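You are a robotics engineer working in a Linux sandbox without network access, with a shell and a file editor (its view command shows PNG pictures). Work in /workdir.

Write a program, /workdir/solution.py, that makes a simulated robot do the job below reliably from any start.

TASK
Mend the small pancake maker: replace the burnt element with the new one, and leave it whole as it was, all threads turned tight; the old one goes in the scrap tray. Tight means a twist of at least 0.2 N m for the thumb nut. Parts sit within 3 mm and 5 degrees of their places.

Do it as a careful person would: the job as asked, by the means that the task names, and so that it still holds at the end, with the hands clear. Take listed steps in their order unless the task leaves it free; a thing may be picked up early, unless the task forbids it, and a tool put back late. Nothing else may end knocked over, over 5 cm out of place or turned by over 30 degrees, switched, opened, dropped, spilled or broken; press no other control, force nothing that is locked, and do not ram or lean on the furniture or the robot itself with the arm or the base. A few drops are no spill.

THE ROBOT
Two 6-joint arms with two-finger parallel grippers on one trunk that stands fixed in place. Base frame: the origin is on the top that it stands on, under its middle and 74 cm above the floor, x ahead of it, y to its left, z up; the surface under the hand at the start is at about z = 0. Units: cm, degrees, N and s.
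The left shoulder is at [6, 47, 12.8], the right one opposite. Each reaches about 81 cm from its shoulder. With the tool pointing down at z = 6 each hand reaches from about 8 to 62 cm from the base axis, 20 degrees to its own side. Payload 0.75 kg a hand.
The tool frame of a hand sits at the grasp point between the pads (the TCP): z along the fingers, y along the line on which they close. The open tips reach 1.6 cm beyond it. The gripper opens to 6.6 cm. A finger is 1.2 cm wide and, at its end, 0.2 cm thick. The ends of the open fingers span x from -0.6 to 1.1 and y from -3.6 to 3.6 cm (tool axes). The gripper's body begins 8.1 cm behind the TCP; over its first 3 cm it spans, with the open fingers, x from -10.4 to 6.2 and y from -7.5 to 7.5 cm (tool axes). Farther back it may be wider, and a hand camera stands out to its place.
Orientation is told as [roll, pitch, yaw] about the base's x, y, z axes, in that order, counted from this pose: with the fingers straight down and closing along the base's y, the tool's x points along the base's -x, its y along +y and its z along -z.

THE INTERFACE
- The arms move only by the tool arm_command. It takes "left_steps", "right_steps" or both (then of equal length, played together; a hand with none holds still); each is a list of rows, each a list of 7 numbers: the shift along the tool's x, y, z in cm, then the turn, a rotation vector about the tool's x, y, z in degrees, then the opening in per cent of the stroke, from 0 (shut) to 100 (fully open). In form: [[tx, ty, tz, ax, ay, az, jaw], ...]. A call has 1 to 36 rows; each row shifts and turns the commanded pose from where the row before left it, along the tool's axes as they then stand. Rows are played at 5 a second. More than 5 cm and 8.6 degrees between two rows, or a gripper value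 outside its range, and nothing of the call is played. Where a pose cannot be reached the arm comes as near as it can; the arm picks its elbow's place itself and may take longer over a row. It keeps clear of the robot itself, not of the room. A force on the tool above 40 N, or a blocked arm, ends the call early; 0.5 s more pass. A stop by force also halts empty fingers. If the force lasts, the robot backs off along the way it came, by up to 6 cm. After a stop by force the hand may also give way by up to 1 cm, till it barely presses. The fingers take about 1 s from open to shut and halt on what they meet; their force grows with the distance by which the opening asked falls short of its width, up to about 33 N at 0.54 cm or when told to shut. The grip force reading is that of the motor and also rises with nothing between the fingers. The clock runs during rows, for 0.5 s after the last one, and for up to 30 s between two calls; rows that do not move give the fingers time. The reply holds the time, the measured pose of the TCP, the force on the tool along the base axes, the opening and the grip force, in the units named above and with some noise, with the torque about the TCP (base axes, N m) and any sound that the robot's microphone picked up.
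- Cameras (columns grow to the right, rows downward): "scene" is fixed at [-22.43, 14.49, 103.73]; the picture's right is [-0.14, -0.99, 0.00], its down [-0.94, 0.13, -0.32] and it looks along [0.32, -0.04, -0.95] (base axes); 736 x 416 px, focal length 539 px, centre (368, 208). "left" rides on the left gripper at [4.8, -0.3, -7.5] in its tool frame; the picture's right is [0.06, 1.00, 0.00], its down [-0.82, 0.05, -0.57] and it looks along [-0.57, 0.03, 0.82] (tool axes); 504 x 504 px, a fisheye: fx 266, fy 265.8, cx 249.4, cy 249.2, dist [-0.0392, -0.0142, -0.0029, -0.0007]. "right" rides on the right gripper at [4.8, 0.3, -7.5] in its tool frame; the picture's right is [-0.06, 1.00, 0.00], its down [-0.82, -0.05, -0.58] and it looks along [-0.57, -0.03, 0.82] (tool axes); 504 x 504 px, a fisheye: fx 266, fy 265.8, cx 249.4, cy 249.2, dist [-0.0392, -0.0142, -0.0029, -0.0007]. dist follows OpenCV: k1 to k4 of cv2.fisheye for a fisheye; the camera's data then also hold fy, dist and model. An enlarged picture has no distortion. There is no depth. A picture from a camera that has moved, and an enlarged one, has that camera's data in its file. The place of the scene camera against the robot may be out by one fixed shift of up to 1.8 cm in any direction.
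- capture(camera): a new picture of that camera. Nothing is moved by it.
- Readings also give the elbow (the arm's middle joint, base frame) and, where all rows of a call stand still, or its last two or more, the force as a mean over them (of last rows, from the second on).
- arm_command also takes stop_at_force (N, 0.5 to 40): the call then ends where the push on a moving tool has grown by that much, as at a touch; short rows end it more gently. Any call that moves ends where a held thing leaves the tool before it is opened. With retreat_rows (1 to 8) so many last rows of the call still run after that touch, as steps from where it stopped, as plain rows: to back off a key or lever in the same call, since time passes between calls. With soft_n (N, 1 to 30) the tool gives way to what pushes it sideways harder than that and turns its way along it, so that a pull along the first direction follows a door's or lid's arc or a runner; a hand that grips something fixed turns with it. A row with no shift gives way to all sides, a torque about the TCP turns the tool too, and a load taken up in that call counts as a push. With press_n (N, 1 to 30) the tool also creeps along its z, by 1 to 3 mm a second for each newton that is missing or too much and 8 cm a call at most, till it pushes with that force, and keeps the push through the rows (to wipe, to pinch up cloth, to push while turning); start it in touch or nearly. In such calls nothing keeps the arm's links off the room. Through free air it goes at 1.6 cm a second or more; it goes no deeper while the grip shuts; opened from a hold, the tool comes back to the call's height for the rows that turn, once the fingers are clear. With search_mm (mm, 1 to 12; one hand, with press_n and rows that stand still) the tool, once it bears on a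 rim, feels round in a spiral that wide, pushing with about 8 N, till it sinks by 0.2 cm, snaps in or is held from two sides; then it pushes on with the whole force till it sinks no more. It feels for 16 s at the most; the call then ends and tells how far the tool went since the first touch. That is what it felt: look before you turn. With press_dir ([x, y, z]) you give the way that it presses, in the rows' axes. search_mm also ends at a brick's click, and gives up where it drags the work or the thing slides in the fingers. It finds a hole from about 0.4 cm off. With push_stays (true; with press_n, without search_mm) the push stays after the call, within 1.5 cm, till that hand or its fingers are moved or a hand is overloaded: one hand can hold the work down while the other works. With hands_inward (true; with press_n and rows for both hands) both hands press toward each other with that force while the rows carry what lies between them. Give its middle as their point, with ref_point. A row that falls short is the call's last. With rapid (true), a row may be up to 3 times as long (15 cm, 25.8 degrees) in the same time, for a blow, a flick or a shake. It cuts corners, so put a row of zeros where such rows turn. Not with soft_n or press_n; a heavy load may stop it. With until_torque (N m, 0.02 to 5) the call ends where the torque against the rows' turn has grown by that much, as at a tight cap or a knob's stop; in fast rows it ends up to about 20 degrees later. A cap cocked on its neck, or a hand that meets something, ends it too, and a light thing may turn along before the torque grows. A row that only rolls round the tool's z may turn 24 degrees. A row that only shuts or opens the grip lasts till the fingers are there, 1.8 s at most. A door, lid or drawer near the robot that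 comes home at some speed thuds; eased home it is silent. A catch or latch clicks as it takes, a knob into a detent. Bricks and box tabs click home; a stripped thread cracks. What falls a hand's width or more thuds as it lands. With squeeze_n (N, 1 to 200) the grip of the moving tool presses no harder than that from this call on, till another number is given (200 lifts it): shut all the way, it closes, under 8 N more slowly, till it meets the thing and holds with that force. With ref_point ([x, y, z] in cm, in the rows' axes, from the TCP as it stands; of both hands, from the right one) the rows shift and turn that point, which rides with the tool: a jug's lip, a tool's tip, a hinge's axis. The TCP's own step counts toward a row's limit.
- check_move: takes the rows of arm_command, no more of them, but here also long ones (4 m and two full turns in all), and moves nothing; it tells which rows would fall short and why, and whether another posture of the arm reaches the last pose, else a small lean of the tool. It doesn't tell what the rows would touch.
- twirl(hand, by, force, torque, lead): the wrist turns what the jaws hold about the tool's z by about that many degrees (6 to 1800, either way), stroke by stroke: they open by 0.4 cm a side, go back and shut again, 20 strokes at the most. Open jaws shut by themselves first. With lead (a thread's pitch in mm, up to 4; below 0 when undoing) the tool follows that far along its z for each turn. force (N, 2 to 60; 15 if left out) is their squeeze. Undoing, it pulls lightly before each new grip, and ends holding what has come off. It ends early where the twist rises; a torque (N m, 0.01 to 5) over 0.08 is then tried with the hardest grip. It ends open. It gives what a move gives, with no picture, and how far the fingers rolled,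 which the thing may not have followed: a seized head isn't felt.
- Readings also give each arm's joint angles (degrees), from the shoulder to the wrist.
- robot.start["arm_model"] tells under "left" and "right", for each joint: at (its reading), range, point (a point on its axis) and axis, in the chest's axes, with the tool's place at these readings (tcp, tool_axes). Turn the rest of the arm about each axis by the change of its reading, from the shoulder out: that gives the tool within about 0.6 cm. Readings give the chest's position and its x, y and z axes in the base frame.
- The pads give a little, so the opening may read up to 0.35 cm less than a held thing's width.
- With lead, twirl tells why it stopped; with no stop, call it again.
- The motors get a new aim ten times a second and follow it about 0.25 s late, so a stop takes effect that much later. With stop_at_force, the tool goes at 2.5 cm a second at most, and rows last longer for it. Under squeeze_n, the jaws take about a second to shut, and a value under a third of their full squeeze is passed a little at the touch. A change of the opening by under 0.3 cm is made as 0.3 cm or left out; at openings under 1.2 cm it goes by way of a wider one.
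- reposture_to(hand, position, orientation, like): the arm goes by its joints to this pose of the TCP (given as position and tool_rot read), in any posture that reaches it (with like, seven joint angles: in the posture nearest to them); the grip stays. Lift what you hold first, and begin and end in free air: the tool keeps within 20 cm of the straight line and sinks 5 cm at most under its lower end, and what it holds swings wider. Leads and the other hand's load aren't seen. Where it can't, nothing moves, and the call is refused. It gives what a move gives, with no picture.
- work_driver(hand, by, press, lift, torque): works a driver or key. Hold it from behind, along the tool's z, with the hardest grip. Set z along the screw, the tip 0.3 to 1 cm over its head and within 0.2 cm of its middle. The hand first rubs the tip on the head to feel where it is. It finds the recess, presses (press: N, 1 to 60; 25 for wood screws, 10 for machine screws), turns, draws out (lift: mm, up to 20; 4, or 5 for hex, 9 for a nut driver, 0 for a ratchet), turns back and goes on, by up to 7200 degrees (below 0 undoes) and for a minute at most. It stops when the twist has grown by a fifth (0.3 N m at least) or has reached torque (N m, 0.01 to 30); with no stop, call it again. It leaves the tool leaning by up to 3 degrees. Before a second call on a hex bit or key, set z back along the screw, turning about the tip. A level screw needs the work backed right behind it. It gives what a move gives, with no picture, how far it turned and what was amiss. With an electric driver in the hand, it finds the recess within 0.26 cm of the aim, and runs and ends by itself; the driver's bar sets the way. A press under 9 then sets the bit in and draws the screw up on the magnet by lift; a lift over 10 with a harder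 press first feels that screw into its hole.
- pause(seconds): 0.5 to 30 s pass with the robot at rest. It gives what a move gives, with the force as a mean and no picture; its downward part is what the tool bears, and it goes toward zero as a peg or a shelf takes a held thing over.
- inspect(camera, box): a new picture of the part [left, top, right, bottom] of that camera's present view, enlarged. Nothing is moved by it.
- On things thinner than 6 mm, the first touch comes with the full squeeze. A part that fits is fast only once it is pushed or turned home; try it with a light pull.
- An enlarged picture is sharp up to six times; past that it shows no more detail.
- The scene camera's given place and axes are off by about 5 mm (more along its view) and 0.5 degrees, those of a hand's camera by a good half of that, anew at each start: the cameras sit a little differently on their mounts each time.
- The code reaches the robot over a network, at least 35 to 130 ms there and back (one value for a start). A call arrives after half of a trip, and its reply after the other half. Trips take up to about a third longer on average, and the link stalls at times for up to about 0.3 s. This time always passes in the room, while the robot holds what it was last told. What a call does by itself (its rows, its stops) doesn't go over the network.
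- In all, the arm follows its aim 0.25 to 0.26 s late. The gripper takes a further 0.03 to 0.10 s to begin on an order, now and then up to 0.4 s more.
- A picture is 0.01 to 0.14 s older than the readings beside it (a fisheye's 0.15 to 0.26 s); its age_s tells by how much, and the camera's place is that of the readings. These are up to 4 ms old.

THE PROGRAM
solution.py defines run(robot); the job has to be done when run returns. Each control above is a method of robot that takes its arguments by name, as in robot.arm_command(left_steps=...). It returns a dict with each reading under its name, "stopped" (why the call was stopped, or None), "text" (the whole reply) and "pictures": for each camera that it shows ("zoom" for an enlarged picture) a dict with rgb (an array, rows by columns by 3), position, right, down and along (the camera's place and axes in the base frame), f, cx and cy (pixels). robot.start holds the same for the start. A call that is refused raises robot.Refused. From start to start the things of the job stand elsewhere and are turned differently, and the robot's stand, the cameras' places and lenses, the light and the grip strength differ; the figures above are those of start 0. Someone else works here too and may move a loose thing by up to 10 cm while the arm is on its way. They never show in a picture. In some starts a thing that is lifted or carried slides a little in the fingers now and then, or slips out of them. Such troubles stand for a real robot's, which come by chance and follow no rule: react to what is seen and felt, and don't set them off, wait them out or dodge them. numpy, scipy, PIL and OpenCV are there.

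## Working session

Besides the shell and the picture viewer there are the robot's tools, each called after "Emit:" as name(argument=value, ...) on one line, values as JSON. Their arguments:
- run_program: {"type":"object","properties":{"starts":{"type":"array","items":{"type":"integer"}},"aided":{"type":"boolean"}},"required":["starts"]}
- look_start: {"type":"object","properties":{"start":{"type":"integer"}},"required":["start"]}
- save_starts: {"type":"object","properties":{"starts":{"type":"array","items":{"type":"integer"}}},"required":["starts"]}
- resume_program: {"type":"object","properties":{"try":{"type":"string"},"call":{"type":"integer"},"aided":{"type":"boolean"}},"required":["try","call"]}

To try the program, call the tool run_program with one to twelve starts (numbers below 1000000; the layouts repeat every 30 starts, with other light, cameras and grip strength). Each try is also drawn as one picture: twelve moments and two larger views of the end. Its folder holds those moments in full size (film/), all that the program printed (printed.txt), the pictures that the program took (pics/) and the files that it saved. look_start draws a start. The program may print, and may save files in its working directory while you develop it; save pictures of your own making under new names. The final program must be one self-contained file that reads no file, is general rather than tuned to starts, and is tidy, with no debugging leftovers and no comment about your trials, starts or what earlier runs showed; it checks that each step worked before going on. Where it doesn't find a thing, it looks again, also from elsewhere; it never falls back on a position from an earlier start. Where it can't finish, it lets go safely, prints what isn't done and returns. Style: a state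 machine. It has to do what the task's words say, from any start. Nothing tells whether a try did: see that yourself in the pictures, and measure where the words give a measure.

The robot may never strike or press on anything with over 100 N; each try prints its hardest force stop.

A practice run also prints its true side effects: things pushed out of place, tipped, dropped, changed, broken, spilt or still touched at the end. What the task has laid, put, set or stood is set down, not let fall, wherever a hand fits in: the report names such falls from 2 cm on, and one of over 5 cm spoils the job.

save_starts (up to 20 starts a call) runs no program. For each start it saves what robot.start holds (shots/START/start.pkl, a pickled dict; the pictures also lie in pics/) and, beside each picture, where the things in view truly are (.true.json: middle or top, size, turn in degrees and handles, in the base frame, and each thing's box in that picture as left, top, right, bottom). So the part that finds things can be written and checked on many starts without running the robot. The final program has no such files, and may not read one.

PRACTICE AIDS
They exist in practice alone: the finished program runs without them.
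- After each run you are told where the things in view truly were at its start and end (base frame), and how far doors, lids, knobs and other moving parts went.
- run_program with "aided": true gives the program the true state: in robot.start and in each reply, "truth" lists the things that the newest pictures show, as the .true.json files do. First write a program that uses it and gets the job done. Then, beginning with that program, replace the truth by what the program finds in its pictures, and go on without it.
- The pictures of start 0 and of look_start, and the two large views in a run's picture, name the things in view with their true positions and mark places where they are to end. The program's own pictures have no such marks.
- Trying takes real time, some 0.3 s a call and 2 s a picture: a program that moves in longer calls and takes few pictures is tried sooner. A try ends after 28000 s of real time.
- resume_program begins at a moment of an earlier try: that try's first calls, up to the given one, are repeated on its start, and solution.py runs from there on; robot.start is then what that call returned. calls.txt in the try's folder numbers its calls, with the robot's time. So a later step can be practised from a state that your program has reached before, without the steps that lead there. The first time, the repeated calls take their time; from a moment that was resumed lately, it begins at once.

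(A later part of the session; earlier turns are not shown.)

View /tmp/m.png

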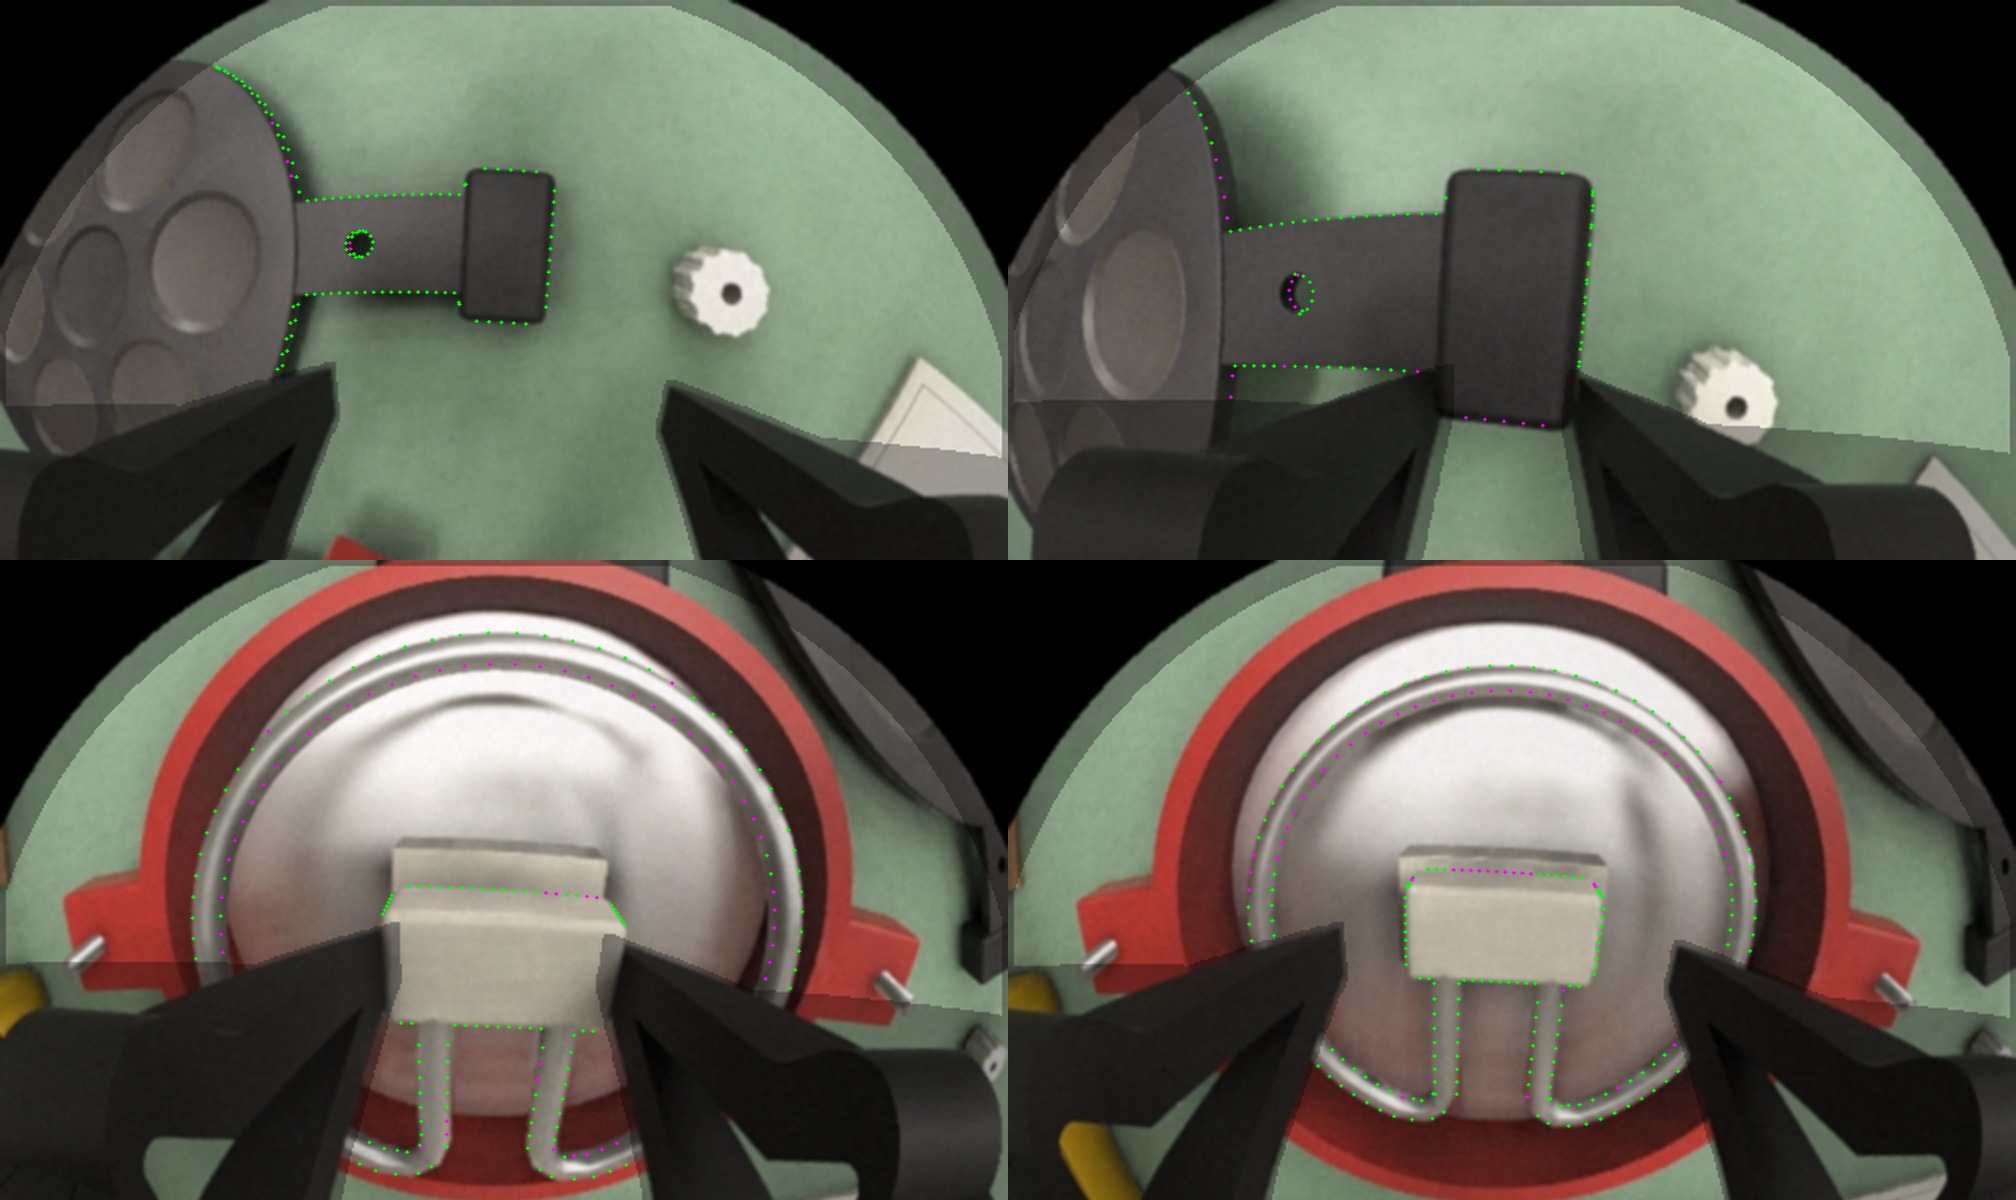

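```bash
cd /workdir && ls && wc -l src/*.py dev/*.py && cat src/p0_head.py src/p1_*.py
```

```text
build.py
dev
mont.py
pics
runs
shots
solution.py
src
start0
survey.py
   83 src/p0_head.py
  378 src/p1_view.py
   54 src/p2_parts.py
  282 src/p3_arm.py
   61 src/p4_room.py
  140 src/p5_hands.py
  436 src/p6_job.py
   19 dev/a1.py
   40 dev/bundle.py
    9 dev/ed.py
    7 dev/ex.py
   26 dev/kin.py
   29 dev/lay.py
   46 dev/lib0.py
   72 dev/lib1.py
    9 dev/logs.py
   10 dev/off.py
  114 dev/tail.py
   16 dev/top.py
   20 dev/vis.py
 1851 total
"""Mend the small pancake maker: swap the burnt element for the new one.

Lengths are in cm, angles in degrees, poses are 4 x 4 matrices in the base frame.
"""
import math

import cv2
import numpy as np
from scipy.optimize import least_squares
from scipy.spatial.transform import Rotation

HANDS = ("left", "right")
UP = np.array([0.0, 0.0, 1.0])


# ---------------------------------------------------------------- geometry

def frame(position=(0, 0, 0), axes=None):
    pose = np.eye(4)
    pose[:3, 3] = position
    if axes is not None:
        pose[:3, :3] = axes
    return pose


def turn(vector):
    """The rotation matrix of a rotation vector in degrees."""
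    return cv2.Rodrigues(np.radians(np.asarray(vector, float)))[0]


def turn_of(axes):
    """The rotation vector, in degrees, of a rotation matrix."""
    return Rotation.from_matrix(axes).as_rotvec(degrees=True)


def flat(x, y, z=0.0, yaw=0.0):
    return frame((x, y, z), turn((0, 0, yaw)))


def inverse(pose):
    return frame(-pose[:3, :3].T @ pose[:3, 3], pose[:3, :3].T)


def apply(pose, points):
    return np.asarray(points, float) @ pose[:3, :3].T + pose[:3, 3]


def shifted(pose, shift):
    return frame(pose[:3, 3] + shift, pose[:3, :3])


def unit(vectors):
    return vectors / (np.linalg.norm(vectors, axis=-1, keepdims=True) + 1e-12)


def length(vector):
    return float(np.linalg.norm(vector))


def heading(vector):
    return math.degrees(math.atan2(vector[1], vector[0]))


def yaw_of(pose):
    return heading(pose[:3, 0])


def tilt_of(pose):
    return math.degrees(math.acos(np.clip(pose[2, 2], -1, 1)))


def wrap(angle, period=360.0):
    return (angle + period / 2) % period - period / 2


def swing(start, end):
    """The smallest rotation that takes one direction to another."""
    axis = np.cross(start, end)
    return turn(unit(axis) * math.degrees(math.atan2(length(axis), np.dot(start, end))))


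def ramp(values, low, high):
    return np.clip((values - low) / (high - low), 0, 1)


# ---------------------------------------------------------------- pictures

# One finger's outline as its camera sees it, in the tool's axes with the jaws shut: back edge, tip, inner edge.
FINGER = np.array([[1.54, 1.33, -1.5], [0.92, -0.06, 1.6], [-0.09, -0.06, 1.6], [-1.36, 0.23, -2.5]])
FINGER_SHADOW = np.array([[2.0, 12, -1.5], [-9, 12, -6], [-9, -4, -6], [-3.2, -4, -6.5], [-2.6, 0.4, -6]])

GRID_STEP = 0.5
GRID = np.stack(np.meshgrid(np.arange(-25, 65, GRID_STEP), np.arange(-60, 70, GRID_STEP), indexing="ij"), axis=-1)


def camera_pose(shot):
    left, _, right = np.linalg.svd(np.column_stack([shot["right"], shot["down"], shot["along"]]))
    return frame(shot["position"], left @ right)


class View:
    """One hand camera picture, with its lens, its place and maps of what each pixel looks like."""

    def __init__(self, shot, pose, table_colour=None):
        self.pose = pose
        self.focal = np.array([shot["f"], shot.get("fy", shot["f"])])
        self.centre = np.array([shot["cx"], shot["cy"]])
        self.lens = shot["dist"] if shot.get("model") == "fisheye" else None
        self.rgb = cv2.GaussianBlur(shot["rgb"].astype(np.float32), (0, 0), 0.7) + 6
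        self.valid = np.ones(self.rgb.shape[:2], np.uint8)
        if self.lens is not None:
            rows, cols = np.indices(self.valid.shape)
            self.valid[np.hypot(cols - self.centre[0], rows - self.centre[1]) > 0.98 * shot["f"]] = 0
        self.valid[:3] = self.valid[-3:] = self.valid[:, :3] = self.valid[:, -3:] = 0
        self.table_colour = self.commonest_green() if table_colour is None else table_colour
        self.maps = self.classify()

    def commonest_green(self):
        """The table's colour, which serves as the white balance."""
        rgb = self.rgb[self.valid > 0][::5]
        rgb = rgb[(rgb[:, 1] > 70) & (rgb.max(axis=1) < 245)]
        chroma = np.log(rgb[:, [0, 2]] / rgb[:, [1]])
        green = (chroma.sum(axis=1) < -0.2) & (chroma[:, 0] < 0.12) & (chroma[:, 1] > -0.5)
        near = np.abs(chroma - np.median(chroma[green], axis=0)).max(axis=1) < 0.06
        return np.median(rgb[near], axis=0)

    def classify(self):
        ratio = self.rgb / self.table_colour.astype(np.float32)
        warm, blue = np.log(ratio[..., 0] / ratio[..., 1]), np.log(ratio[..., 2] / ratio[..., 1])
        light = ratio.mean(axis=2)
        table = ramp(np.abs(warm), 0.14, 0.05) * ramp(light, 0.3, 0.45)
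        sure = (table > 0.9) & (self.valid > 0)
        if sure.sum() > 3000:
            light /= np.median(light[sure])
        grey = ramp(warm, 0.04, 0.15) * ramp(warm, 0.38, 0.27) * ramp(blue, -0.12, -0.02)
        red = ramp(warm, 0.28, 0.6) * ramp(blue, -0.2, -0.08)
        dark = np.maximum(grey * ramp(light, 1.1, 0.7), ramp(light, 0.45, 0.3) * (1 - red))
        return {"table": table, "grey": grey, "red": red, "dark": dark * (1 - 0.4 * ramp(light, 0.35, 0.7)),
                "brown": ramp(warm, 0.19, 0.27) * ramp(warm, 0.5, 0.4) * ramp(blue, -0.22, -0.14) * ramp(light, 1.1, 0.8),
                "yellow": ramp(blue, -0.45, -0.7) * ramp(warm, 0.15, 0.3),
                "card": ramp(blue, -0.14, -0.22) * ramp(warm, 0.3, 0.42) * ramp(light, 0.3, 0.45),
                "pale": np.maximum(grey * ramp(light, 0.5, 0.95), ramp(light, 1.35, 1.6) * ramp(blue, -0.2, -0.1))}

    def blank_gripper(self, tool, opening):
        hidden = np.zeros_like(self.valid)
        corners = np.r_[FINGER[::-1], FINGER_SHADOW, FINGER[-1:]] + [0, opening / 2, 0]
        for side in (1, -1):
            border = apply(tool, along_path(corners * [1, side, 1], 0.15)[0])
            cv2.fillPoly(hidden, [self.project(border).round().astype(np.int32)], 1)
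        self.valid[cv2.dilate(hidden, np.ones((5, 5), np.uint8)) > 0] = 0

    def project(self, points):
        points = apply(inverse(self.pose), points)
        if self.lens is None:
            return points[..., :2] / np.maximum(points[..., 2:], 1e-3) * self.focal + self.centre
        radius = np.hypot(points[..., 0], points[..., 1]) + 1e-9
        angle = np.minimum(np.arctan2(radius, points[..., 2]), 1.5)
        bent = angle * (1 + sum(k * angle ** (2 * i + 2) for i, k in enumerate(self.lens)))
        return points[..., :2] * (bent / radius)[..., None] * self.focal + self.centre

    @staticmethod
    def read(image, pixels):
        """The picture's or a map's values at an array of pixels; zero outside."""
        grid = np.ascontiguousarray(pixels.reshape(-1, pixels.shape[-2], 2), np.float32)
        values = cv2.remap(image, grid, None, cv2.INTER_LINEAR)
        return values.reshape(pixels.shape[:-1] + image.shape[2:])

    def from_above(self, look, height):
        """A map laid on the table's grid at some height, and which cells are in good view."""
        points = np.dstack([GRID, np.full(GRID.shape[:2], height)])
        pixels = self.project(points)
        steep = unit(self.pose[:3, 3] - points)[..., 2] > 0.4
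        return self.read(self.maps[look], pixels), (self.read(self.valid, pixels) > 0) & steep


# ---------------------------------------------------------------- solids, of which the models are made

def along_path(corners, step):
    """Evenly spread points on a path of straight pieces, and the path's direction at each."""
    corners = np.asarray(corners, float)
    ends = np.r_[0, np.cumsum(np.linalg.norm(np.diff(corners, axis=0), axis=1))]
    count = max(1, round(ends[-1] / step))
    places = (np.arange(count) + 0.5) * ends[-1] / count
    points = np.column_stack([np.interp(places, ends, corners[:, i]) for i in range(3)])
    return points, unit(np.diff(corners, axis=0))[np.searchsorted(ends, places) - 1]


def arc(x, y, z, radius, start=0.0, end=360.0):
    angles = np.radians(np.linspace(start, end, 73))
    return np.column_stack([x + radius * np.cos(angles), y + radius * np.sin(angles), np.full(73, z)])


def slab(eye, rays, low, high):
    """Where rays enter and leave the space between two values, axis by axis."""
    rays = np.where(np.abs(rays) < 1e-9, 1e-9, rays)
    first, second = (low - eye) / rays, (high - eye) / rays
    return np.minimum(first, second), np.maximum(first, second)


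class Box:
    def __init__(self, look, x, y, size, heights, fillet=0.0, step=0.35):
        self.look, self.fillet = look, fillet
        self.low = np.array([x - size[0] / 2, y - size[1] / 2, heights[0]]) + fillet
        self.high = np.array([x + size[0] / 2, y + size[1] / 2, heights[1]]) - fillet
        ends = np.array([self.low, self.high])
        corners = [(i, j, k) for i in (0, 1) for j in (0, 1) for k in (0, 1)]
        self.lines = [along_path([ends[a, (0, 1, 2)], ends[b, (0, 1, 2)]], step) for a in corners for b in corners
                      if a < b and np.abs(np.subtract(a, b)).sum() == 1]

    def edges(self, eye):
        return self.lines

    def hit(self, eye, rays, core):
        inset = 0.01 if core else -self.fillet
        enter, leave = slab(eye, rays, self.low + inset, self.high - inset)
        enter, leave = enter.max(axis=1), leave.min(axis=1)
        return np.where((enter < leave) & (enter > 0), enter, np.inf)


class Drum:
    """An upright cylinder, hollow if it has a bore."""

    def __init__(self, look, x, y, radius, heights, bore=0.0, step=0.5):
        self.look, self.fillet, self.step = look, 0.0, step
        self.middle, self.radius, self.heights, self.bore = np.array([x, y]), radius, heights, bore
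        self.lines = [along_path(arc(x, y, z, r), min(step, r / 2)) for z in heights for r in (radius, bore) if r]

    def edges(self, eye):
        toward = eye[:2] - self.middle
        spread = math.acos(min(1.0, self.radius / (length(toward) + 1e-9)))
        angles = math.atan2(toward[1], toward[0]) + np.array([-spread, spread])
        feet = self.middle + self.radius * np.column_stack([np.cos(angles), np.sin(angles)])
        return self.lines + [along_path([[*foot, z] for z in self.heights], self.step) for foot in feet]

    def within(self, eye, rays, radius):
        offset = eye[:2] - self.middle
        square = (rays[:, :2] ** 2).sum(axis=1) + 1e-12
        middle = -(rays[:, :2] @ offset) / square
        reach = middle ** 2 - (offset @ offset - radius ** 2) / square
        half = np.sign(reach) * np.sqrt(np.abs(reach))
        return middle - half, middle + half

    def hit(self, eye, rays, core):
        top, bottom = slab(eye[2], rays[:, 2], self.heights[0] + 0.01, self.heights[1] - 0.01)
        enter, leave = self.within(eye, rays, self.radius - 0.015)
        enter, leave = np.maximum(enter, top), np.minimum(leave, bottom)
        if self.bore:
            near, far = self.within(eye, rays, self.bore + 0.015)
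            enter = np.where((near < enter) & (enter < far), far, enter)
        return np.where((enter < leave) & (enter > 0), enter, np.inf)


class Strap(Box):
    """A flat box with upright holes through it."""

    def __init__(self, look, size, heights, holes, radius):
        super().__init__(look, 0, 0, size, heights, step=0.25)
        self.holes = [Drum(look, x, y, radius, heights, step=0.2) for x, y in holes]
        self.lines += [line for hole in self.holes for line in hole.lines]

    def hit(self, eye, rays, core):
        depth = super().hit(eye, rays, core)
        top, bottom = slab(eye[2], rays[:, 2], self.low[2] + 0.01, self.high[2] - 0.01)
        for hole in self.holes:
            near, far = hole.within(eye, rays, hole.radius + 0.015)
            depth = np.where((near < top) & (top < far), np.where(far < bottom, far, np.inf), depth)
        return depth


class Tube:
    def __init__(self, look, path, radius, step=0.4):
        self.look, self.fillet = look, radius
        self.lines = [along_path(path, step)]

    def edges(self, eye):
        return self.lines

    def hit(self, eye, rays, core):
        offsets = self.lines[0][0] - eye
        depth = rays @ offsets.T
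        inside = (offsets ** 2).sum(axis=1) - depth ** 2 < (1.2 * self.fillet) ** 2
        return np.where(inside, depth + 2 * self.fillet * core, np.inf).min(axis=1)


def first_hit(bodies, eye, rays, core=False):
    """How far each ray gets, and the look of what it meets; bodies are pairs of solids and a pose."""
    depths, looks = [np.full(len(rays), 1e6)], [""]
    for solids, pose in bodies:
        local_eye, local_rays = apply(inverse(pose), eye), rays @ pose[:3, :3]
        depths += [solid.hit(local_eye, local_rays, core) for solid in solids]
        looks += [solid.look for solid in solids]
    return np.min(depths, axis=0), np.array(looks)[np.argmin(depths, axis=0)]


class Part:
    """A rigid thing made of solids; those without a look only hide what is behind them.

    blob (look, radius, point) is the patch by which it is spotted, rests are the ways it may lie.
    """

    def __init__(self, name, solids, middle, blob=None, rests=(np.eye(4),), slack=(2, 2, 0.4, 1, 1, 6), least=40, share=0.55,
                 faint=False):
        self.name, self.solids, self.middle = name, solids, np.array(middle, float)
        self.blob, self.rests, self.slack = blob, rests, slack
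        self.least, self.share, self.faint = least, share, faint

    def outline(self, eye, others=()):
        """The edges seen from a point: places, outward directions and looks, all in the part's own axes."""
        pieces = [(*line, solid) for solid in self.solids if solid.look for line in solid.edges(eye)]
        points, tangents = (np.vstack([piece[i] for piece in pieces] * 2) for i in (0, 1))
        looks = np.array([piece[2].look for piece in pieces for _ in piece[0]] * 2)
        fillets = np.array([piece[2].fillet for piece in pieces for _ in piece[0]] * 2)[:, None]
        tangents[len(points) // 2:] *= -1
        outward = unit(np.cross(tangents, points - eye))
        distance = np.linalg.norm(points - eye, axis=1)
        bodies = [(self.solids, np.eye(4)), *others]
        margin = 0.008 * distance[:, None]
        seen = first_hit(bodies, eye, unit(points - eye), core=True)[0] > distance - 0.05
        seen &= first_hit(bodies, eye, unit(points - 0.5 * margin * outward - eye))[1] == looks
        depth, beyond = first_hit(bodies, eye, unit(points + (1.42 * fillets + margin) * outward - eye))
        seen &= (beyond != looks) & (depth > distance - 1.0)
        return (points + fillets * outward)[seen], outward[seen], looks[seen]


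class OpenFingers:
    """The outline of both open fingers, in the tool's axes."""
    middle, slack, least, share, faint = np.array([4.8, 0, -7.5]), (0.3,) * 6, 30, 0.4, False

    def __init__(self, opening):
        self.paths = [along_path((FINGER + [0, opening / 2, 0]) * [1, side, 1], 0.2) for side in (1, -1)]

    def outline(self, eye, others=()):
        points = np.vstack([path for path, _ in self.paths])
        tangents = np.vstack([self.paths[0][1], -self.paths[1][1]])
        return points, unit(np.cross(points - eye, tangents)), np.array(["dark"] * len(points))


# ---------------------------------------------------------------- finding parts in pictures

WIDE, NEAR, CLOSE = (24, 16, 11, 7, 4, 2.5), (12, 8, 5, 3, 2.5), (6, 4, 2.5)


def find_edges(view, pixels, normals, looks, reach, faint):
    """For each point the offset along its normal at which its look ends, and how clearly it does.

    With faint, a step in brightness counts a little even where the look goes on.
    """
    offsets = np.arange(-reach - 2, reach + 2.1, 0.5)
    lines = pixels[:, None] + offsets[:, None] * normals[:, None]
    share = np.zeros(lines.shape[:2], np.float32)
    for look in set(looks):
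        share[looks == look] = view.read(view.maps[look], lines[looks == look])
    colours = view.read(view.rgb, lines)
    usable = view.read(view.valid, lines) > 0
    slope = np.linalg.norm(colours[:, 5:-3] - colours[:, 3:-5], axis=2)
    step = faint * share[:, :-8] * ramp(slope / colours[:, 4:-4].sum(axis=2).clip(100), 0.005, 0.03)
    drop = np.maximum(share[:, :-8] - share[:, 8:], 0.4 * step) * usable[:, :-8] * usable[:, 8:]
    score = drop * np.sqrt(slope) * (1 - 0.5 * (offsets[4:-4] / reach) ** 2)
    best = np.clip(score.argmax(axis=1), 2, score.shape[1] - 3)
    rows = np.arange(len(best))[:, None]
    window = best[:, None] + np.arange(-2, 3)
    weights = slope[rows, window] ** 3 + 1e-6
    found = (offsets[4:-4][window] * weights).sum(axis=1) / weights.sum(axis=1)
    return found, drop[rows[:, 0], best], usable[:, len(offsets) // 2]


class Fit:
    """A fitted pose, with the share and the number of outline points matched and the pose's uncertainty."""

    def __init__(self, part, pose, share=0.0, count=0, information=None):
        self.pose, self.share, self.count, self.information = pose, share, count, information
        self.good = share > part.share and count >= part.least
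        self.merit = share * share * count


def fit(views, part, guess, reaches=NEAR, slack=None, others=()):
    """Moves a part from a guessed pose until its outline lies on the edges in the pictures.

    slack holds how far the guess may be off: three shifts and three turns in the part's own axes.
    """
    slack, change = np.asarray(part.slack if slack is None else slack, float), np.zeros(6)
    pivot = frame(part.middle)

    def posed(values):
        return guess @ pivot @ frame(values[:3], turn(values[3:])) @ inverse(pivot)

    def misses(values):
        at = posed(values)
        return np.concatenate([((v.project(apply(at, p)) - q) * n).sum(axis=1) for v, p, q, n, _ in matches])

    for reach in reaches:
        matches, in_view, pose = [], 0, posed(change)
        nearby = [(other.solids, inverse(pose) @ place) for other, place in others]
        for view in views:
            points, outward, looks = part.outline(apply(inverse(pose), view.pose[:3, 3]), nearby)
            if len(points):
                pixels = view.project(apply(pose, points))
                normals = unit(view.project(apply(pose, points + 0.02 * outward)) - pixels)
                found, clarity, usable = find_edges(view, pixels, normals, looks, reach, part.faint and reach < 7)
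                clear = clarity > 0.2
                in_view += usable.sum()
                matches.append((view, points[clear], (pixels + found[:, None] * normals)[clear], normals[clear],
                                ramp(clarity[clear], 0, 0.6)))
        if sum(len(match[1]) for match in matches) < 8:
            return Fit(part, pose)
        clarity = np.concatenate([match[4] for match in matches])
        miss = misses(change)
        slopes = np.column_stack([(misses(change + 0.01 * axis) - miss) / 0.01 for axis in np.eye(6)])
        step = np.zeros(6)
        for scale in np.geomspace(reach, max(0.8, reach / 5), 6):
            weights = clarity / (1 + ((miss + slopes @ step) / scale) ** 2) ** 2 / max(1.5, reach / 2) ** 2
            information = slopes.T @ (weights[:, None] * slopes) + np.diag(slack ** -2)
            step = -np.linalg.solve(information, slopes.T @ (weights * miss) + change / slack ** 2)
        change = change + step
    count = int((np.abs(miss + slopes @ step) < 1.5).sum())
    return Fit(part, posed(change), count / in_view, count, information)


def blobs(view, look, radius, height, region, most=4):
    """The middles of the patches of a look and a size that stand out from their surroundings."""
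    values, seen = view.from_above(look, height)
    span = int(1.6 * radius / GRID_STEP) + 4
    distance = np.hypot(*np.mgrid[-span:span + 1, -span:span + 1]) * GRID_STEP
    means = []
    for mask in (distance <= radius, (distance > 1.2 * radius + 0.8) & (distance <= 1.5 * radius + 1.8)):
        kernel = (mask / mask.sum()).astype(np.float32)
        cover = cv2.filter2D(seen.astype(np.float32), -1, kernel)
        means.append(cv2.filter2D(values * seen, -1, kernel) / np.maximum(cover, 0.6))
    contrast, middles = (means[0] - means[1]) * region, []
    while len(middles) < most and contrast.max() > 0.2:
        middles.append(GRID[np.unravel_index(contrast.argmax(), contrast.shape)])
        contrast[np.linalg.norm(GRID - middles[-1], axis=2) < radius + 2] = 0
    return middles


def around(pose, radius):
    """The cells of the table's grid near a pose."""
    return np.linalg.norm(GRID - pose[:2, 3], axis=2) < radius


def search(view, part, region=True, slack=None):
    """Looks for a part anywhere in a region of the table; gives the best fit, or None."""
    look, radius, height = part.blob
    points, outward, looks = part.outline(part.middle + 40 * UP)
    probes = np.stack([points - 0.3 * outward, points + 0.8 * outward])[:, ::2]
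    maps = {name: cv2.GaussianBlur(view.maps[name] * view.valid, (0, 0), 2.0) for name in set(looks)}
    nudges = [(0, 0), (0.5, 0), (-0.5, 0), (0, 0.5), (0, -0.5)]
    fits = []
    for middle in blobs(view, look, radius, height, region):
        poses = np.array([flat(*(middle + nudge), 0, yaw) @ rest
                          for rest in part.rests for yaw in range(0, 360, 12) for nudge in nudges])
        pixels = view.project(np.einsum("nij,spj->nspi", poses[:, :3, :3], probes) + poses[:, None, None, :3, 3])
        score = np.zeros(len(poses))
        for name, image in maps.items():
            values = view.read(image, pixels[:, :, looks[::2] == name])
            score += (values[:, 0] - values[:, 1]).sum(axis=1)
        for _ in range(3):
            best = poses[score.argmax()]
            fits.append(fit([view], part, best, WIDE[1:], slack))
            score[np.einsum("nij,ij->n", poses[:, :3, :3], best[:3, :3]) > 2.8] = -np.inf
    return max((found for found in fits if found.good), key=lambda found: found.merit, default=None)
```

```bash
cd /workdir && cat src/p2_*.py src/p3_*.py
```

```text
# ---------------------------------------------------------------- the parts
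# Each is modelled where it sits in the whole maker: z from the table, studs along y, the front panel toward -x.

SIDE = {"left": 1, "right": -1}
STUD_Y, STUD_TOP, RIM, PLATE_TOP = 10.4, 5.8, 4.48, 4.9
HANDLE_Y, HANDLE_BOTTOM = 14.4, 3.3
SOCKET_TOP, PIN_TIP, RING_Z = 2.7, 1.5, 4.07
NUT_HEIGHT, NUT_WIDTH, BLOCK_WIDTH, HANDLE_WIDTH = 2.2, 2.55, 4.2, 2.4
TRAY_FLOOR = 0.4

HOUSING = [Drum("red", 0, 0, 8.6, (1.35, RIM), bore=7.78), Drum("", 0, 0, 7.78, (0, 1.35)),
           Box("dark", -8.9, 0, (1.4, 6.0), (1.45, 3.9), 0.3), Box("dark", 8.8, 0, (0.9, 2.8), (0.8, 3.0), 0.1),
           *[Box("red", 0, side * 10.0, (3.0, 3.3), (2.8, RIM), 0.05) for side in (1, -1)]]
STUDS = [Drum("grey", 0, side * STUD_Y, 0.3, (RIM, STUD_TOP), step=0.3) for side in (1, -1)]
SOCKET = [Box("", 0, 0, (2.8, 4.6), (1.35, SOCKET_TOP)),
          *[Drum("dark", 0, side * 1.2, 0.29, (SOCKET_TOP - 0.3, SOCKET_TOP + 0.02)) for side in (1, -1)]]
LID = [Drum("dark", 0, 0, 8.6, (RIM, PLATE_TOP)), Strap("dark", (2.8, 27.4), (RIM, PLATE_TOP), [(0, STUD_Y), (0, -STUD_Y)], 0.39),
       *[Box("dark", 0, side * HANDLE_Y, (4.4, HANDLE_WIDTH), (HANDLE_BOTTOM, 5.13), 0.35) for side in (1, -1)]]


def knob(y, seat):
    top = seat + NUT_HEIGHT
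    return [Drum("pale", 0, y, 1.24, (seat + 0.55, top), step=0.25), Drum("dark", 0, y, 0.31, (top - 0.3, top + 0.02))]


def lying(block_height, tip=(0, 0, 0)):
    """An element's pose with the middle of its block at some height over the origin, tipped by a turn."""
    return frame((0, 0, block_height), turn(tip)) @ frame((0, 0, -3.6))


def element(name, tube_look, tube_radius, block_look, blob_look):
    leg = np.array([[1.1, 1.2, RING_Z], [4.64, 1.2, RING_Z], [5.09, 1.75, RING_Z]])
    path = np.r_[leg, arc(0, 0, RING_Z, 5.6, 25.5, 334.5), leg[::-1] * [1, -1, 1]]
    solids = [Tube(tube_look, path, tube_radius), Box(block_look, 0, 0, (2.2, BLOCK_WIDTH), (2.75, 4.42), 0.22, 0.2)]
    rests = [ON_ITS_PINS, lying(2.6)] + [lying(2.3, (angle * x, angle * y, 0)) for angle in (10, 20)
                                         for x, y in ((1, 0), (-1, 0), (0, 1), (0, -1))]
    return Part(name, solids, (0, 0, 3.6), (blob_look, 1.2, 2.6), rests, (2, 2, 1, 12, 12, 15), 70)


ON_ITS_PINS = lying(1.98, (0, 22, 0))
PLATE_RESTS = [frame((0, 0, -HANDLE_BOTTOM)), np.eye(4)] + [frame((0, 0, 3), turn((tip, 0, 0))) @ frame((0, 0, -RIM)) for tip in (9, -9)]
MAKER = Part("the maker", HOUSING + LID + knob(STUD_Y, PLATE_TOP) + knob(-STUD_Y, PLATE_TOP), (0, 0, RIM),
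             ("dark", 8.0, PLATE_TOP), least=90)
LIDDED = Part("the maker", HOUSING + LID + STUDS, (0, 0, RIM), ("dark", 8.0, PLATE_TOP), least=60)
BASE = Part("the open maker", HOUSING + STUDS + SOCKET, (0, 0, RIM), ("grey", 7.0, 3.0), least=60)
PLATE = Part("the plate", LID, (0, 0, RIM), ("dark", 8.0, 3.0), PLATE_RESTS, (2, 2, 1, 6, 3, 6), 40, 0.6, True)
PLATE_HELD = Part(PLATE.name, LID, (2, HANDLE_Y, 4.2), faint=True)
NUT = Part("a thumb nut", knob(0, 0), (0, 0, 1.4), ("pale", 1.1, 1.8), slack=(2, 2, 0.3, 2, 2, 0.01), least=22)
OLD = element("the burnt element", "dark", 0.34, "brown", "brown")
NEW = element("the new element", "grey", 0.28, "grey", "pale")
NEW_INSIDE = Part(NEW.name, NEW.solids, NEW.middle, least=60, share=0.5, faint=True)
TRAY = Part("the scrap tray", [Box("yellow", 0, 0, (15.8, 16.8), (0, 3.6), 0.5, 0.6)], (0, 0, 2), ("yellow", 7.5, 2.0))


# ---------------------------------------------------------------- the arms

DOWN = np.diag([-1.0, 1.0, -1.0])
STROKE = 6.6
JOINTS = [0, 1, 3, 4, 5, 6]
JOINT_PLAY = np.array([0.09, 0.63, 0.42, 0.22, 0.2, 0.13])
ELBOW_LIMIT = 50.0


class Setback(Exception):
    """A step did not work out; it is taken up again from a fresh look."""


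def pointing_down(x, y, z, yaw=0.0, pitch=0.0):
    return frame((x, y, z), turn((0, 0, yaw)) @ turn((0, pitch, 0)) @ DOWN)


def backed_off(tool, distance):
    return tool @ frame((0, 0, -distance))


def raised(pose, height):
    """The pose, lifted to a height if it is below it."""
    return shifted(pose, max(0.0, height - pose[2, 3]) * UP)


class Arm:
    """One arm: its kinematics, its calibration and what it last read."""

    def __init__(self, hand, start):
        model = start["arm_model"][hand]
        chest = frame(start["chest position"], np.transpose(start["chest axes"]))
        self.hand = hand
        self.zero = np.array(model["at"], float)[JOINTS]
        self.limits = np.array(model["range"], float)[JOINTS]
        self.points = apply(chest, np.array(model["point"])[JOINTS])
        self.axes = unit(np.array(model["axis"])[JOINTS] @ chest[:3, :3].T)
        left, _, right = np.linalg.svd(np.transpose(model["tool_axes"]))
        self.home = chest @ frame(model["tcp"], left @ right)
        self.shoulder = self.points[1]
        self.upper_arm = length(self.points[2] - self.shoulder)
        self.span = self.upper_arm + length(self.points[4] - self.points[2])
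        self.offsets, self.shift = np.zeros(6), np.zeros(3)
        self.play, self.jaw = np.zeros(6), 100.0
        self.update(start)
        self.camera = self.given_camera = inverse(self.read_pose) @ camera_pose(start["pictures"][hand])
        self.table_colour = View(start["pictures"][hand], np.eye(4)).table_colour

    def update(self, reply):
        axes = Rotation.from_euler("xyz", reply[self.hand + "_tool_rot"], degrees=True).as_matrix() @ DOWN
        self.read_pose = frame(reply[self.hand + "_position"], axes)
        self.joints = self.inverse_kinematics(self.read_pose, np.array(reply[self.hand + "_joint angles"])[JOINTS])
        self.opening = reply[self.hand + "_opening"]
        self.force = np.array(reply[self.hand + "_ft_force"])
        self.moment = np.array(reply[self.hand + "_moment"])

    def chain(self, joints):
        """The tool's pose at these joint angles, and a point on each joint's axis with its direction."""
        axes, shift, points, directions = np.eye(3), np.zeros(3), [], []
        for point, axis, angle in zip(self.points, self.axes, joints - self.zero):
            points.append(axes @ point + shift)
            directions.append(axes @ axis)
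            axes = axes @ turn(axis * angle)
            shift = points[-1] - axes @ point
        return frame(shift, axes) @ self.home, np.array(points), np.array(directions)

    def inverse_kinematics(self, goal, joints):
        joints = np.array(joints, float)
        for _ in range(30):
            pose, points, directions = self.chain(joints)
            miss = np.r_[goal[:3, 3] - pose[:3, 3], cv2.Rodrigues(goal[:3, :3] @ pose[:3, :3].T)[0].ravel()]
            if np.abs(miss).max() < 1e-4:
                break
            slopes = np.vstack([np.cross(directions, pose[:3, 3] - points).T, directions.T])
            step = np.degrees(np.linalg.lstsq(slopes, miss, rcond=None)[0])
            joints += step * min(1.0, 25 / np.abs(step).max())
        return joints

    def pose_at(self, joints):
        """Where the tool truly is when the joints read so."""
        return shifted(self.chain(joints + self.offsets)[0], self.shift)

    @property
    def pose(self):
        return self.pose_at(self.joints)

    def wrist(self, tool):
        return (tool @ inverse(self.home) @ np.r_[self.points[4], 1])[:3]

    def stretch(self, tool):
        """By how much the arm is short of being straight at a pose."""
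        return self.span - length(self.wrist(tool) - self.shoulder)

    def rough_joints(self, tool):
        """Joint angles with the shoulder's swivel and the wrist's roll about right for a pose."""
        swivel = wrap(heading(self.wrist(tool) - self.shoulder) - heading(self.points[4] - self.shoulder))
        roll = self.zero[5] + (yaw_of(tool) - yaw_of(self.home) - swivel) * np.sign(self.axes[5, 2])
        return np.r_[self.zero[0] + swivel * self.axes[0, 2], self.zero[1:5], wrap(roll)]

    def joints_for(self, tool):
        """The readings at which the tool truly has this pose, with the elbow up."""
        joints = self.inverse_kinematics(shifted(tool, -self.shift), self.rough_joints(tool)) - self.offsets
        return np.r_[joints[:5], wrap(joints[5])]

    def elbow_out(self, tool):
        """How far the elbow stands out sideways beyond the space over the robot's own base."""
        line = self.wrist(tool) - self.shoulder
        along = (length(line) ** 2 + self.upper_arm ** 2 - (self.span - self.upper_arm) ** 2) / (2 * length(line))
        across = math.sqrt(max(0.0, self.upper_arm ** 2 - along ** 2))
        elbow = self.shoulder + along * unit(line) + across * unit(UP - unit(line) * unit(line)[2])
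        return abs(elbow[1]) - ELBOW_LIMIT

    def eased(self, tool):
        """A pose near to this one, in free air, at which the arm is neither folded back nor straight."""
        outward = unit((tool[:3, 3] - self.shoulder) * [1, 1, 0])
        while self.stretch(tool) < 1.5:
            tool = shifted(tool, -0.5 * outward)
        while self.elbow_out(tool) > 0:
            tool = shifted(tool, 0.5 * outward)
        return tool

    def strain(self, tool):
        """A cost for working at a pose: the arm nearly straight or folded, or the wrist near its stop."""
        radius, above = length((tool[:3, 3] - self.shoulder)[:2]), shifted(tool, 3 * UP)
        return (10 * max(0.0, 3.0 - self.stretch(above)) ** 2 + 0.1 * max(0.0, 22 - radius) ** 2
                + 0.3 * max(0.0, self.elbow_out(above) + 2) ** 2
                + 0.2 * max(0.0, abs(self.rough_joints(tool)[5]) - 150) ** 2 + 0.002 * (180 - tilt_of(tool)) ** 2)

    def between(self, start, end):
        """Poses that the tool passes on its way from one pose to another."""
        first, last = self.joints_for(start), self.joints_for(end)
        return np.array([frame(start[:3, 3] + share * (end - start)[:3, 3], self.pose_at(first + share * (last - first))[:3, :3])
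                         for share in np.linspace(0, 1, 13)])

    def trend(self, start, end):
        """How far each joint would go if it kept the pace at which it leaves on a straight line between two postures."""
        first, last = self.chain(start)[0], self.chain(end)[0]
        near = frame(0.9 * first[:3, 3] + 0.1 * last[:3, 3], self.chain(0.9 * start + 0.1 * end)[0][:3, :3])
        return 10 * (self.inverse_kinematics(near, start) - start)

    def path(self, waypoints, pace):
        """Commanded poses along straight lines through the waypoints, making up for the joints' play."""
        def leaning(trend, play):
            return np.where(np.abs(trend) > 0.04, np.sign(trend) * JOINT_PLAY, play)

        goals = [self.joints_for(waypoint) for waypoint in waypoints]
        joints, play = self.joints, leaning(self.trend(self.joints, goals[0]), self.play)
        poses = [self.chain(joints + self.play)[0], self.chain(joints + play)[0]]
        for goal in goals:
            next_play = leaning(-self.trend(goal, joints), play)
            start, end = joints + play, goal + next_play
            origin, target = poses[-1][:3, 3], self.chain(end)[0][:3, 3]
            sweep = [self.chain(start + (end - start) * share)[0][:3, :3] for share in np.linspace(0, 1, 7)]
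            angle = 6 * max(length(turn_of(a.T @ b)) for a, b in zip(sweep, sweep[1:]))
            count = max(1, math.ceil(length(target - origin) / pace), math.ceil(angle / min(8.0, 3 * pace + 1.5)))
            for share in np.arange(1, count + 1) / count:
                poses.append(frame(origin + (target - origin) * share, self.chain(start + (end - start) * share)[0][:3, :3]))
            joints, play = goal, next_play
        return poses, joints, play

    def holds(self, width):
        return self.jaw == 0 and width - 0.75 < self.opening < width + 0.45


class Shot:
    """A hand camera picture with the arm's state when it was taken."""

    def __init__(self, arm, picture):
        self.arm, self.picture, self.opening = arm, picture, arm.opening
        self.joints = arm.inverse_kinematics(camera_pose(picture) @ inverse(arm.given_camera), arm.joints)

    def view(self):
        tool = self.arm.pose_at(self.joints)
        view = View(self.picture, tool @ self.arm.camera, self.arm.table_colour)
        view.tool = tool
        view.blank_gripper(tool, self.opening)
        return view


class Rig:
    """The robot's two arms and their cameras."""

    def __init__(self, robot):
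        self.robot = robot
        self.arms = {hand: Arm(hand, robot.start) for hand in HANDS}
        self.heard = ""

    def call(self, control, **arguments):
        reply = getattr(self.robot, control)(**arguments)
        for arm in self.arms.values():
            arm.update(reply)
        self.heard += "".join(line for line in reply["text"].splitlines() if line.startswith("heard"))
        return reply

    def shoot(self, hand):
        return Shot(self.arms[hand], self.robot.capture(camera=hand)["pictures"][hand])

    def look(self, hand):
        return self.shoot(hand).view()

    def play(self, rows, **options):
        """Plays rows of any number for one hand or both; gives the reason if they were stopped."""
        count = max(len(own) for own in rows.values())
        rows = {hand: own + [[0.0] * 6 + own[-1][6:]] * (count - len(own)) for hand, own in rows.items()}
        for first in range(0, count, 36):
            steps = {hand + "_steps": [[float(value) for value in row] for row in own[first:first + 36]]
                     for hand, own in rows.items()}
            reply = self.call("arm_command", **steps, **options)
            stopped = reply["stopped"] or ("out of reach" if "out of reach" in reply["text"] else None)
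            if stopped:
                break
        for hand, own in rows.items():
            self.arms[hand].jaw = own[-1][6]
        return stopped

    def go(self, goals, pace=4.0, rest=1, opening=None, **options):
        """Moves hands to poses, or through lists of poses; gives the reason if the move was stopped."""
        rows, plans = {}, {}
        for hand, goal in goals.items():
            arm = self.arms[hand]
            jaw = arm.jaw if opening is None else min(100.0, 100 * opening / STROKE)
            poses, joints, play = arm.path(goal if isinstance(goal, list) else [goal], pace)
            steps = [inverse(a) @ b for a, b in zip(poses, poses[1:])]
            rows[hand] = [[*step[:3, 3], *turn_of(step[:3, :3]), jaw] for step in steps] + [[0.0] * 6 + [jaw]] * rest
            plans[hand] = (arm.joints, joints + play, play)
        stopped = self.play(rows, **options)
        for hand, (before, command, play) in plans.items():
            arm = self.arms[hand]
            lag = np.clip(command - arm.joints, -JOINT_PLAY, JOINT_PLAY)
            arm.play = np.zeros(6) if stopped else np.where(np.abs(arm.joints - before) > 0.25, play, lag)
        return stopped

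    def move(self, goals, pace=4.0, **options):
        """A move through free air."""
        stopped = self.go(goals, pace, **options)
        if stopped:
            raise Setback("a move was stopped: " + stopped)

    def miss(self, hand, goal):
        """How far a hand is from a pose, in cm; a degree counts as a millimetre."""
        difference = inverse(goal) @ self.arms[hand].pose
        return max(length(difference[:3, 3]), 0.1 * length(turn_of(difference[:3, :3])))

    def settle(self, goals, within=0.08, tries=4, pace=1.5, **options):
        """Moves hands to poses and corrects them until they are there."""
        for _ in range(tries):
            self.move(goals, pace, **options)
            goals = {hand: goal for hand, goal in goals.items() if self.miss(hand, goal) > within}
            if not goals:
                break

    def grip(self, hands, opening, **options):
        self.play({hand: [[0.0] * 6 + [min(100.0, 100 * opening / STROKE)]] * 2 for hand in hands}, **options)

    def calibrate_camera(self, shots):
        """Finds where a hand's camera truly sits, from how it sees the open fingers."""
        arm = shots[0].arm
        views = [View(shot.picture, arm.given_camera, arm.table_colour) for shot in shots]
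        found = fit(views, OpenFingers(STROKE), np.eye(4), WIDE[1:])
        if found.good:
            arm.camera = inverse(found.pose) @ arm.given_camera

    def calibrate_arms(self, sightings, guess):
        """Finds the joints' offsets from shots of one part that stands on the table; gives that part's pose."""
        floor = np.diag(np.array([0.04] * 3 + [0.15] * 3) ** 2)
        seen = [(shot, inverse(shot.arm.pose_at(shot.joints)) @ found.pose @ frame(MAKER.middle),
                 np.linalg.cholesky(np.linalg.inv(np.linalg.inv(found.information) + floor)).T)
                for shot, found in sightings]
        spread = np.r_[np.tile([2.0] * 6 + [0.3] * 3, 2), 100, 100, 100]

        def misses(values):
            for arm, own in zip(self.arms.values(), values[:18].reshape(2, 9)):
                arm.offsets, arm.shift = own[:6].copy(), own[6:].copy()
            standing = flat(guess[0, 3] + values[18], guess[1, 3] + values[19], MAKER.middle[2], yaw_of(guess) + values[20])
            gaps = [(inverse(shot.arm.pose_at(shot.joints) @ relative) @ standing, weight) for shot, relative, weight in seen]
            return np.concatenate([weight @ np.r_[gap[:3, 3], turn_of(gap[:3, :3])] for gap, weight in gaps] + [values / spread])

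        values = least_squares(misses, np.zeros(21), loss="soft_l1", f_scale=2.0).x
        misses(values)
        return flat(guess[0, 3] + values[18], guess[1, 3] + values[19], 0, yaw_of(guess) + values[20])
```

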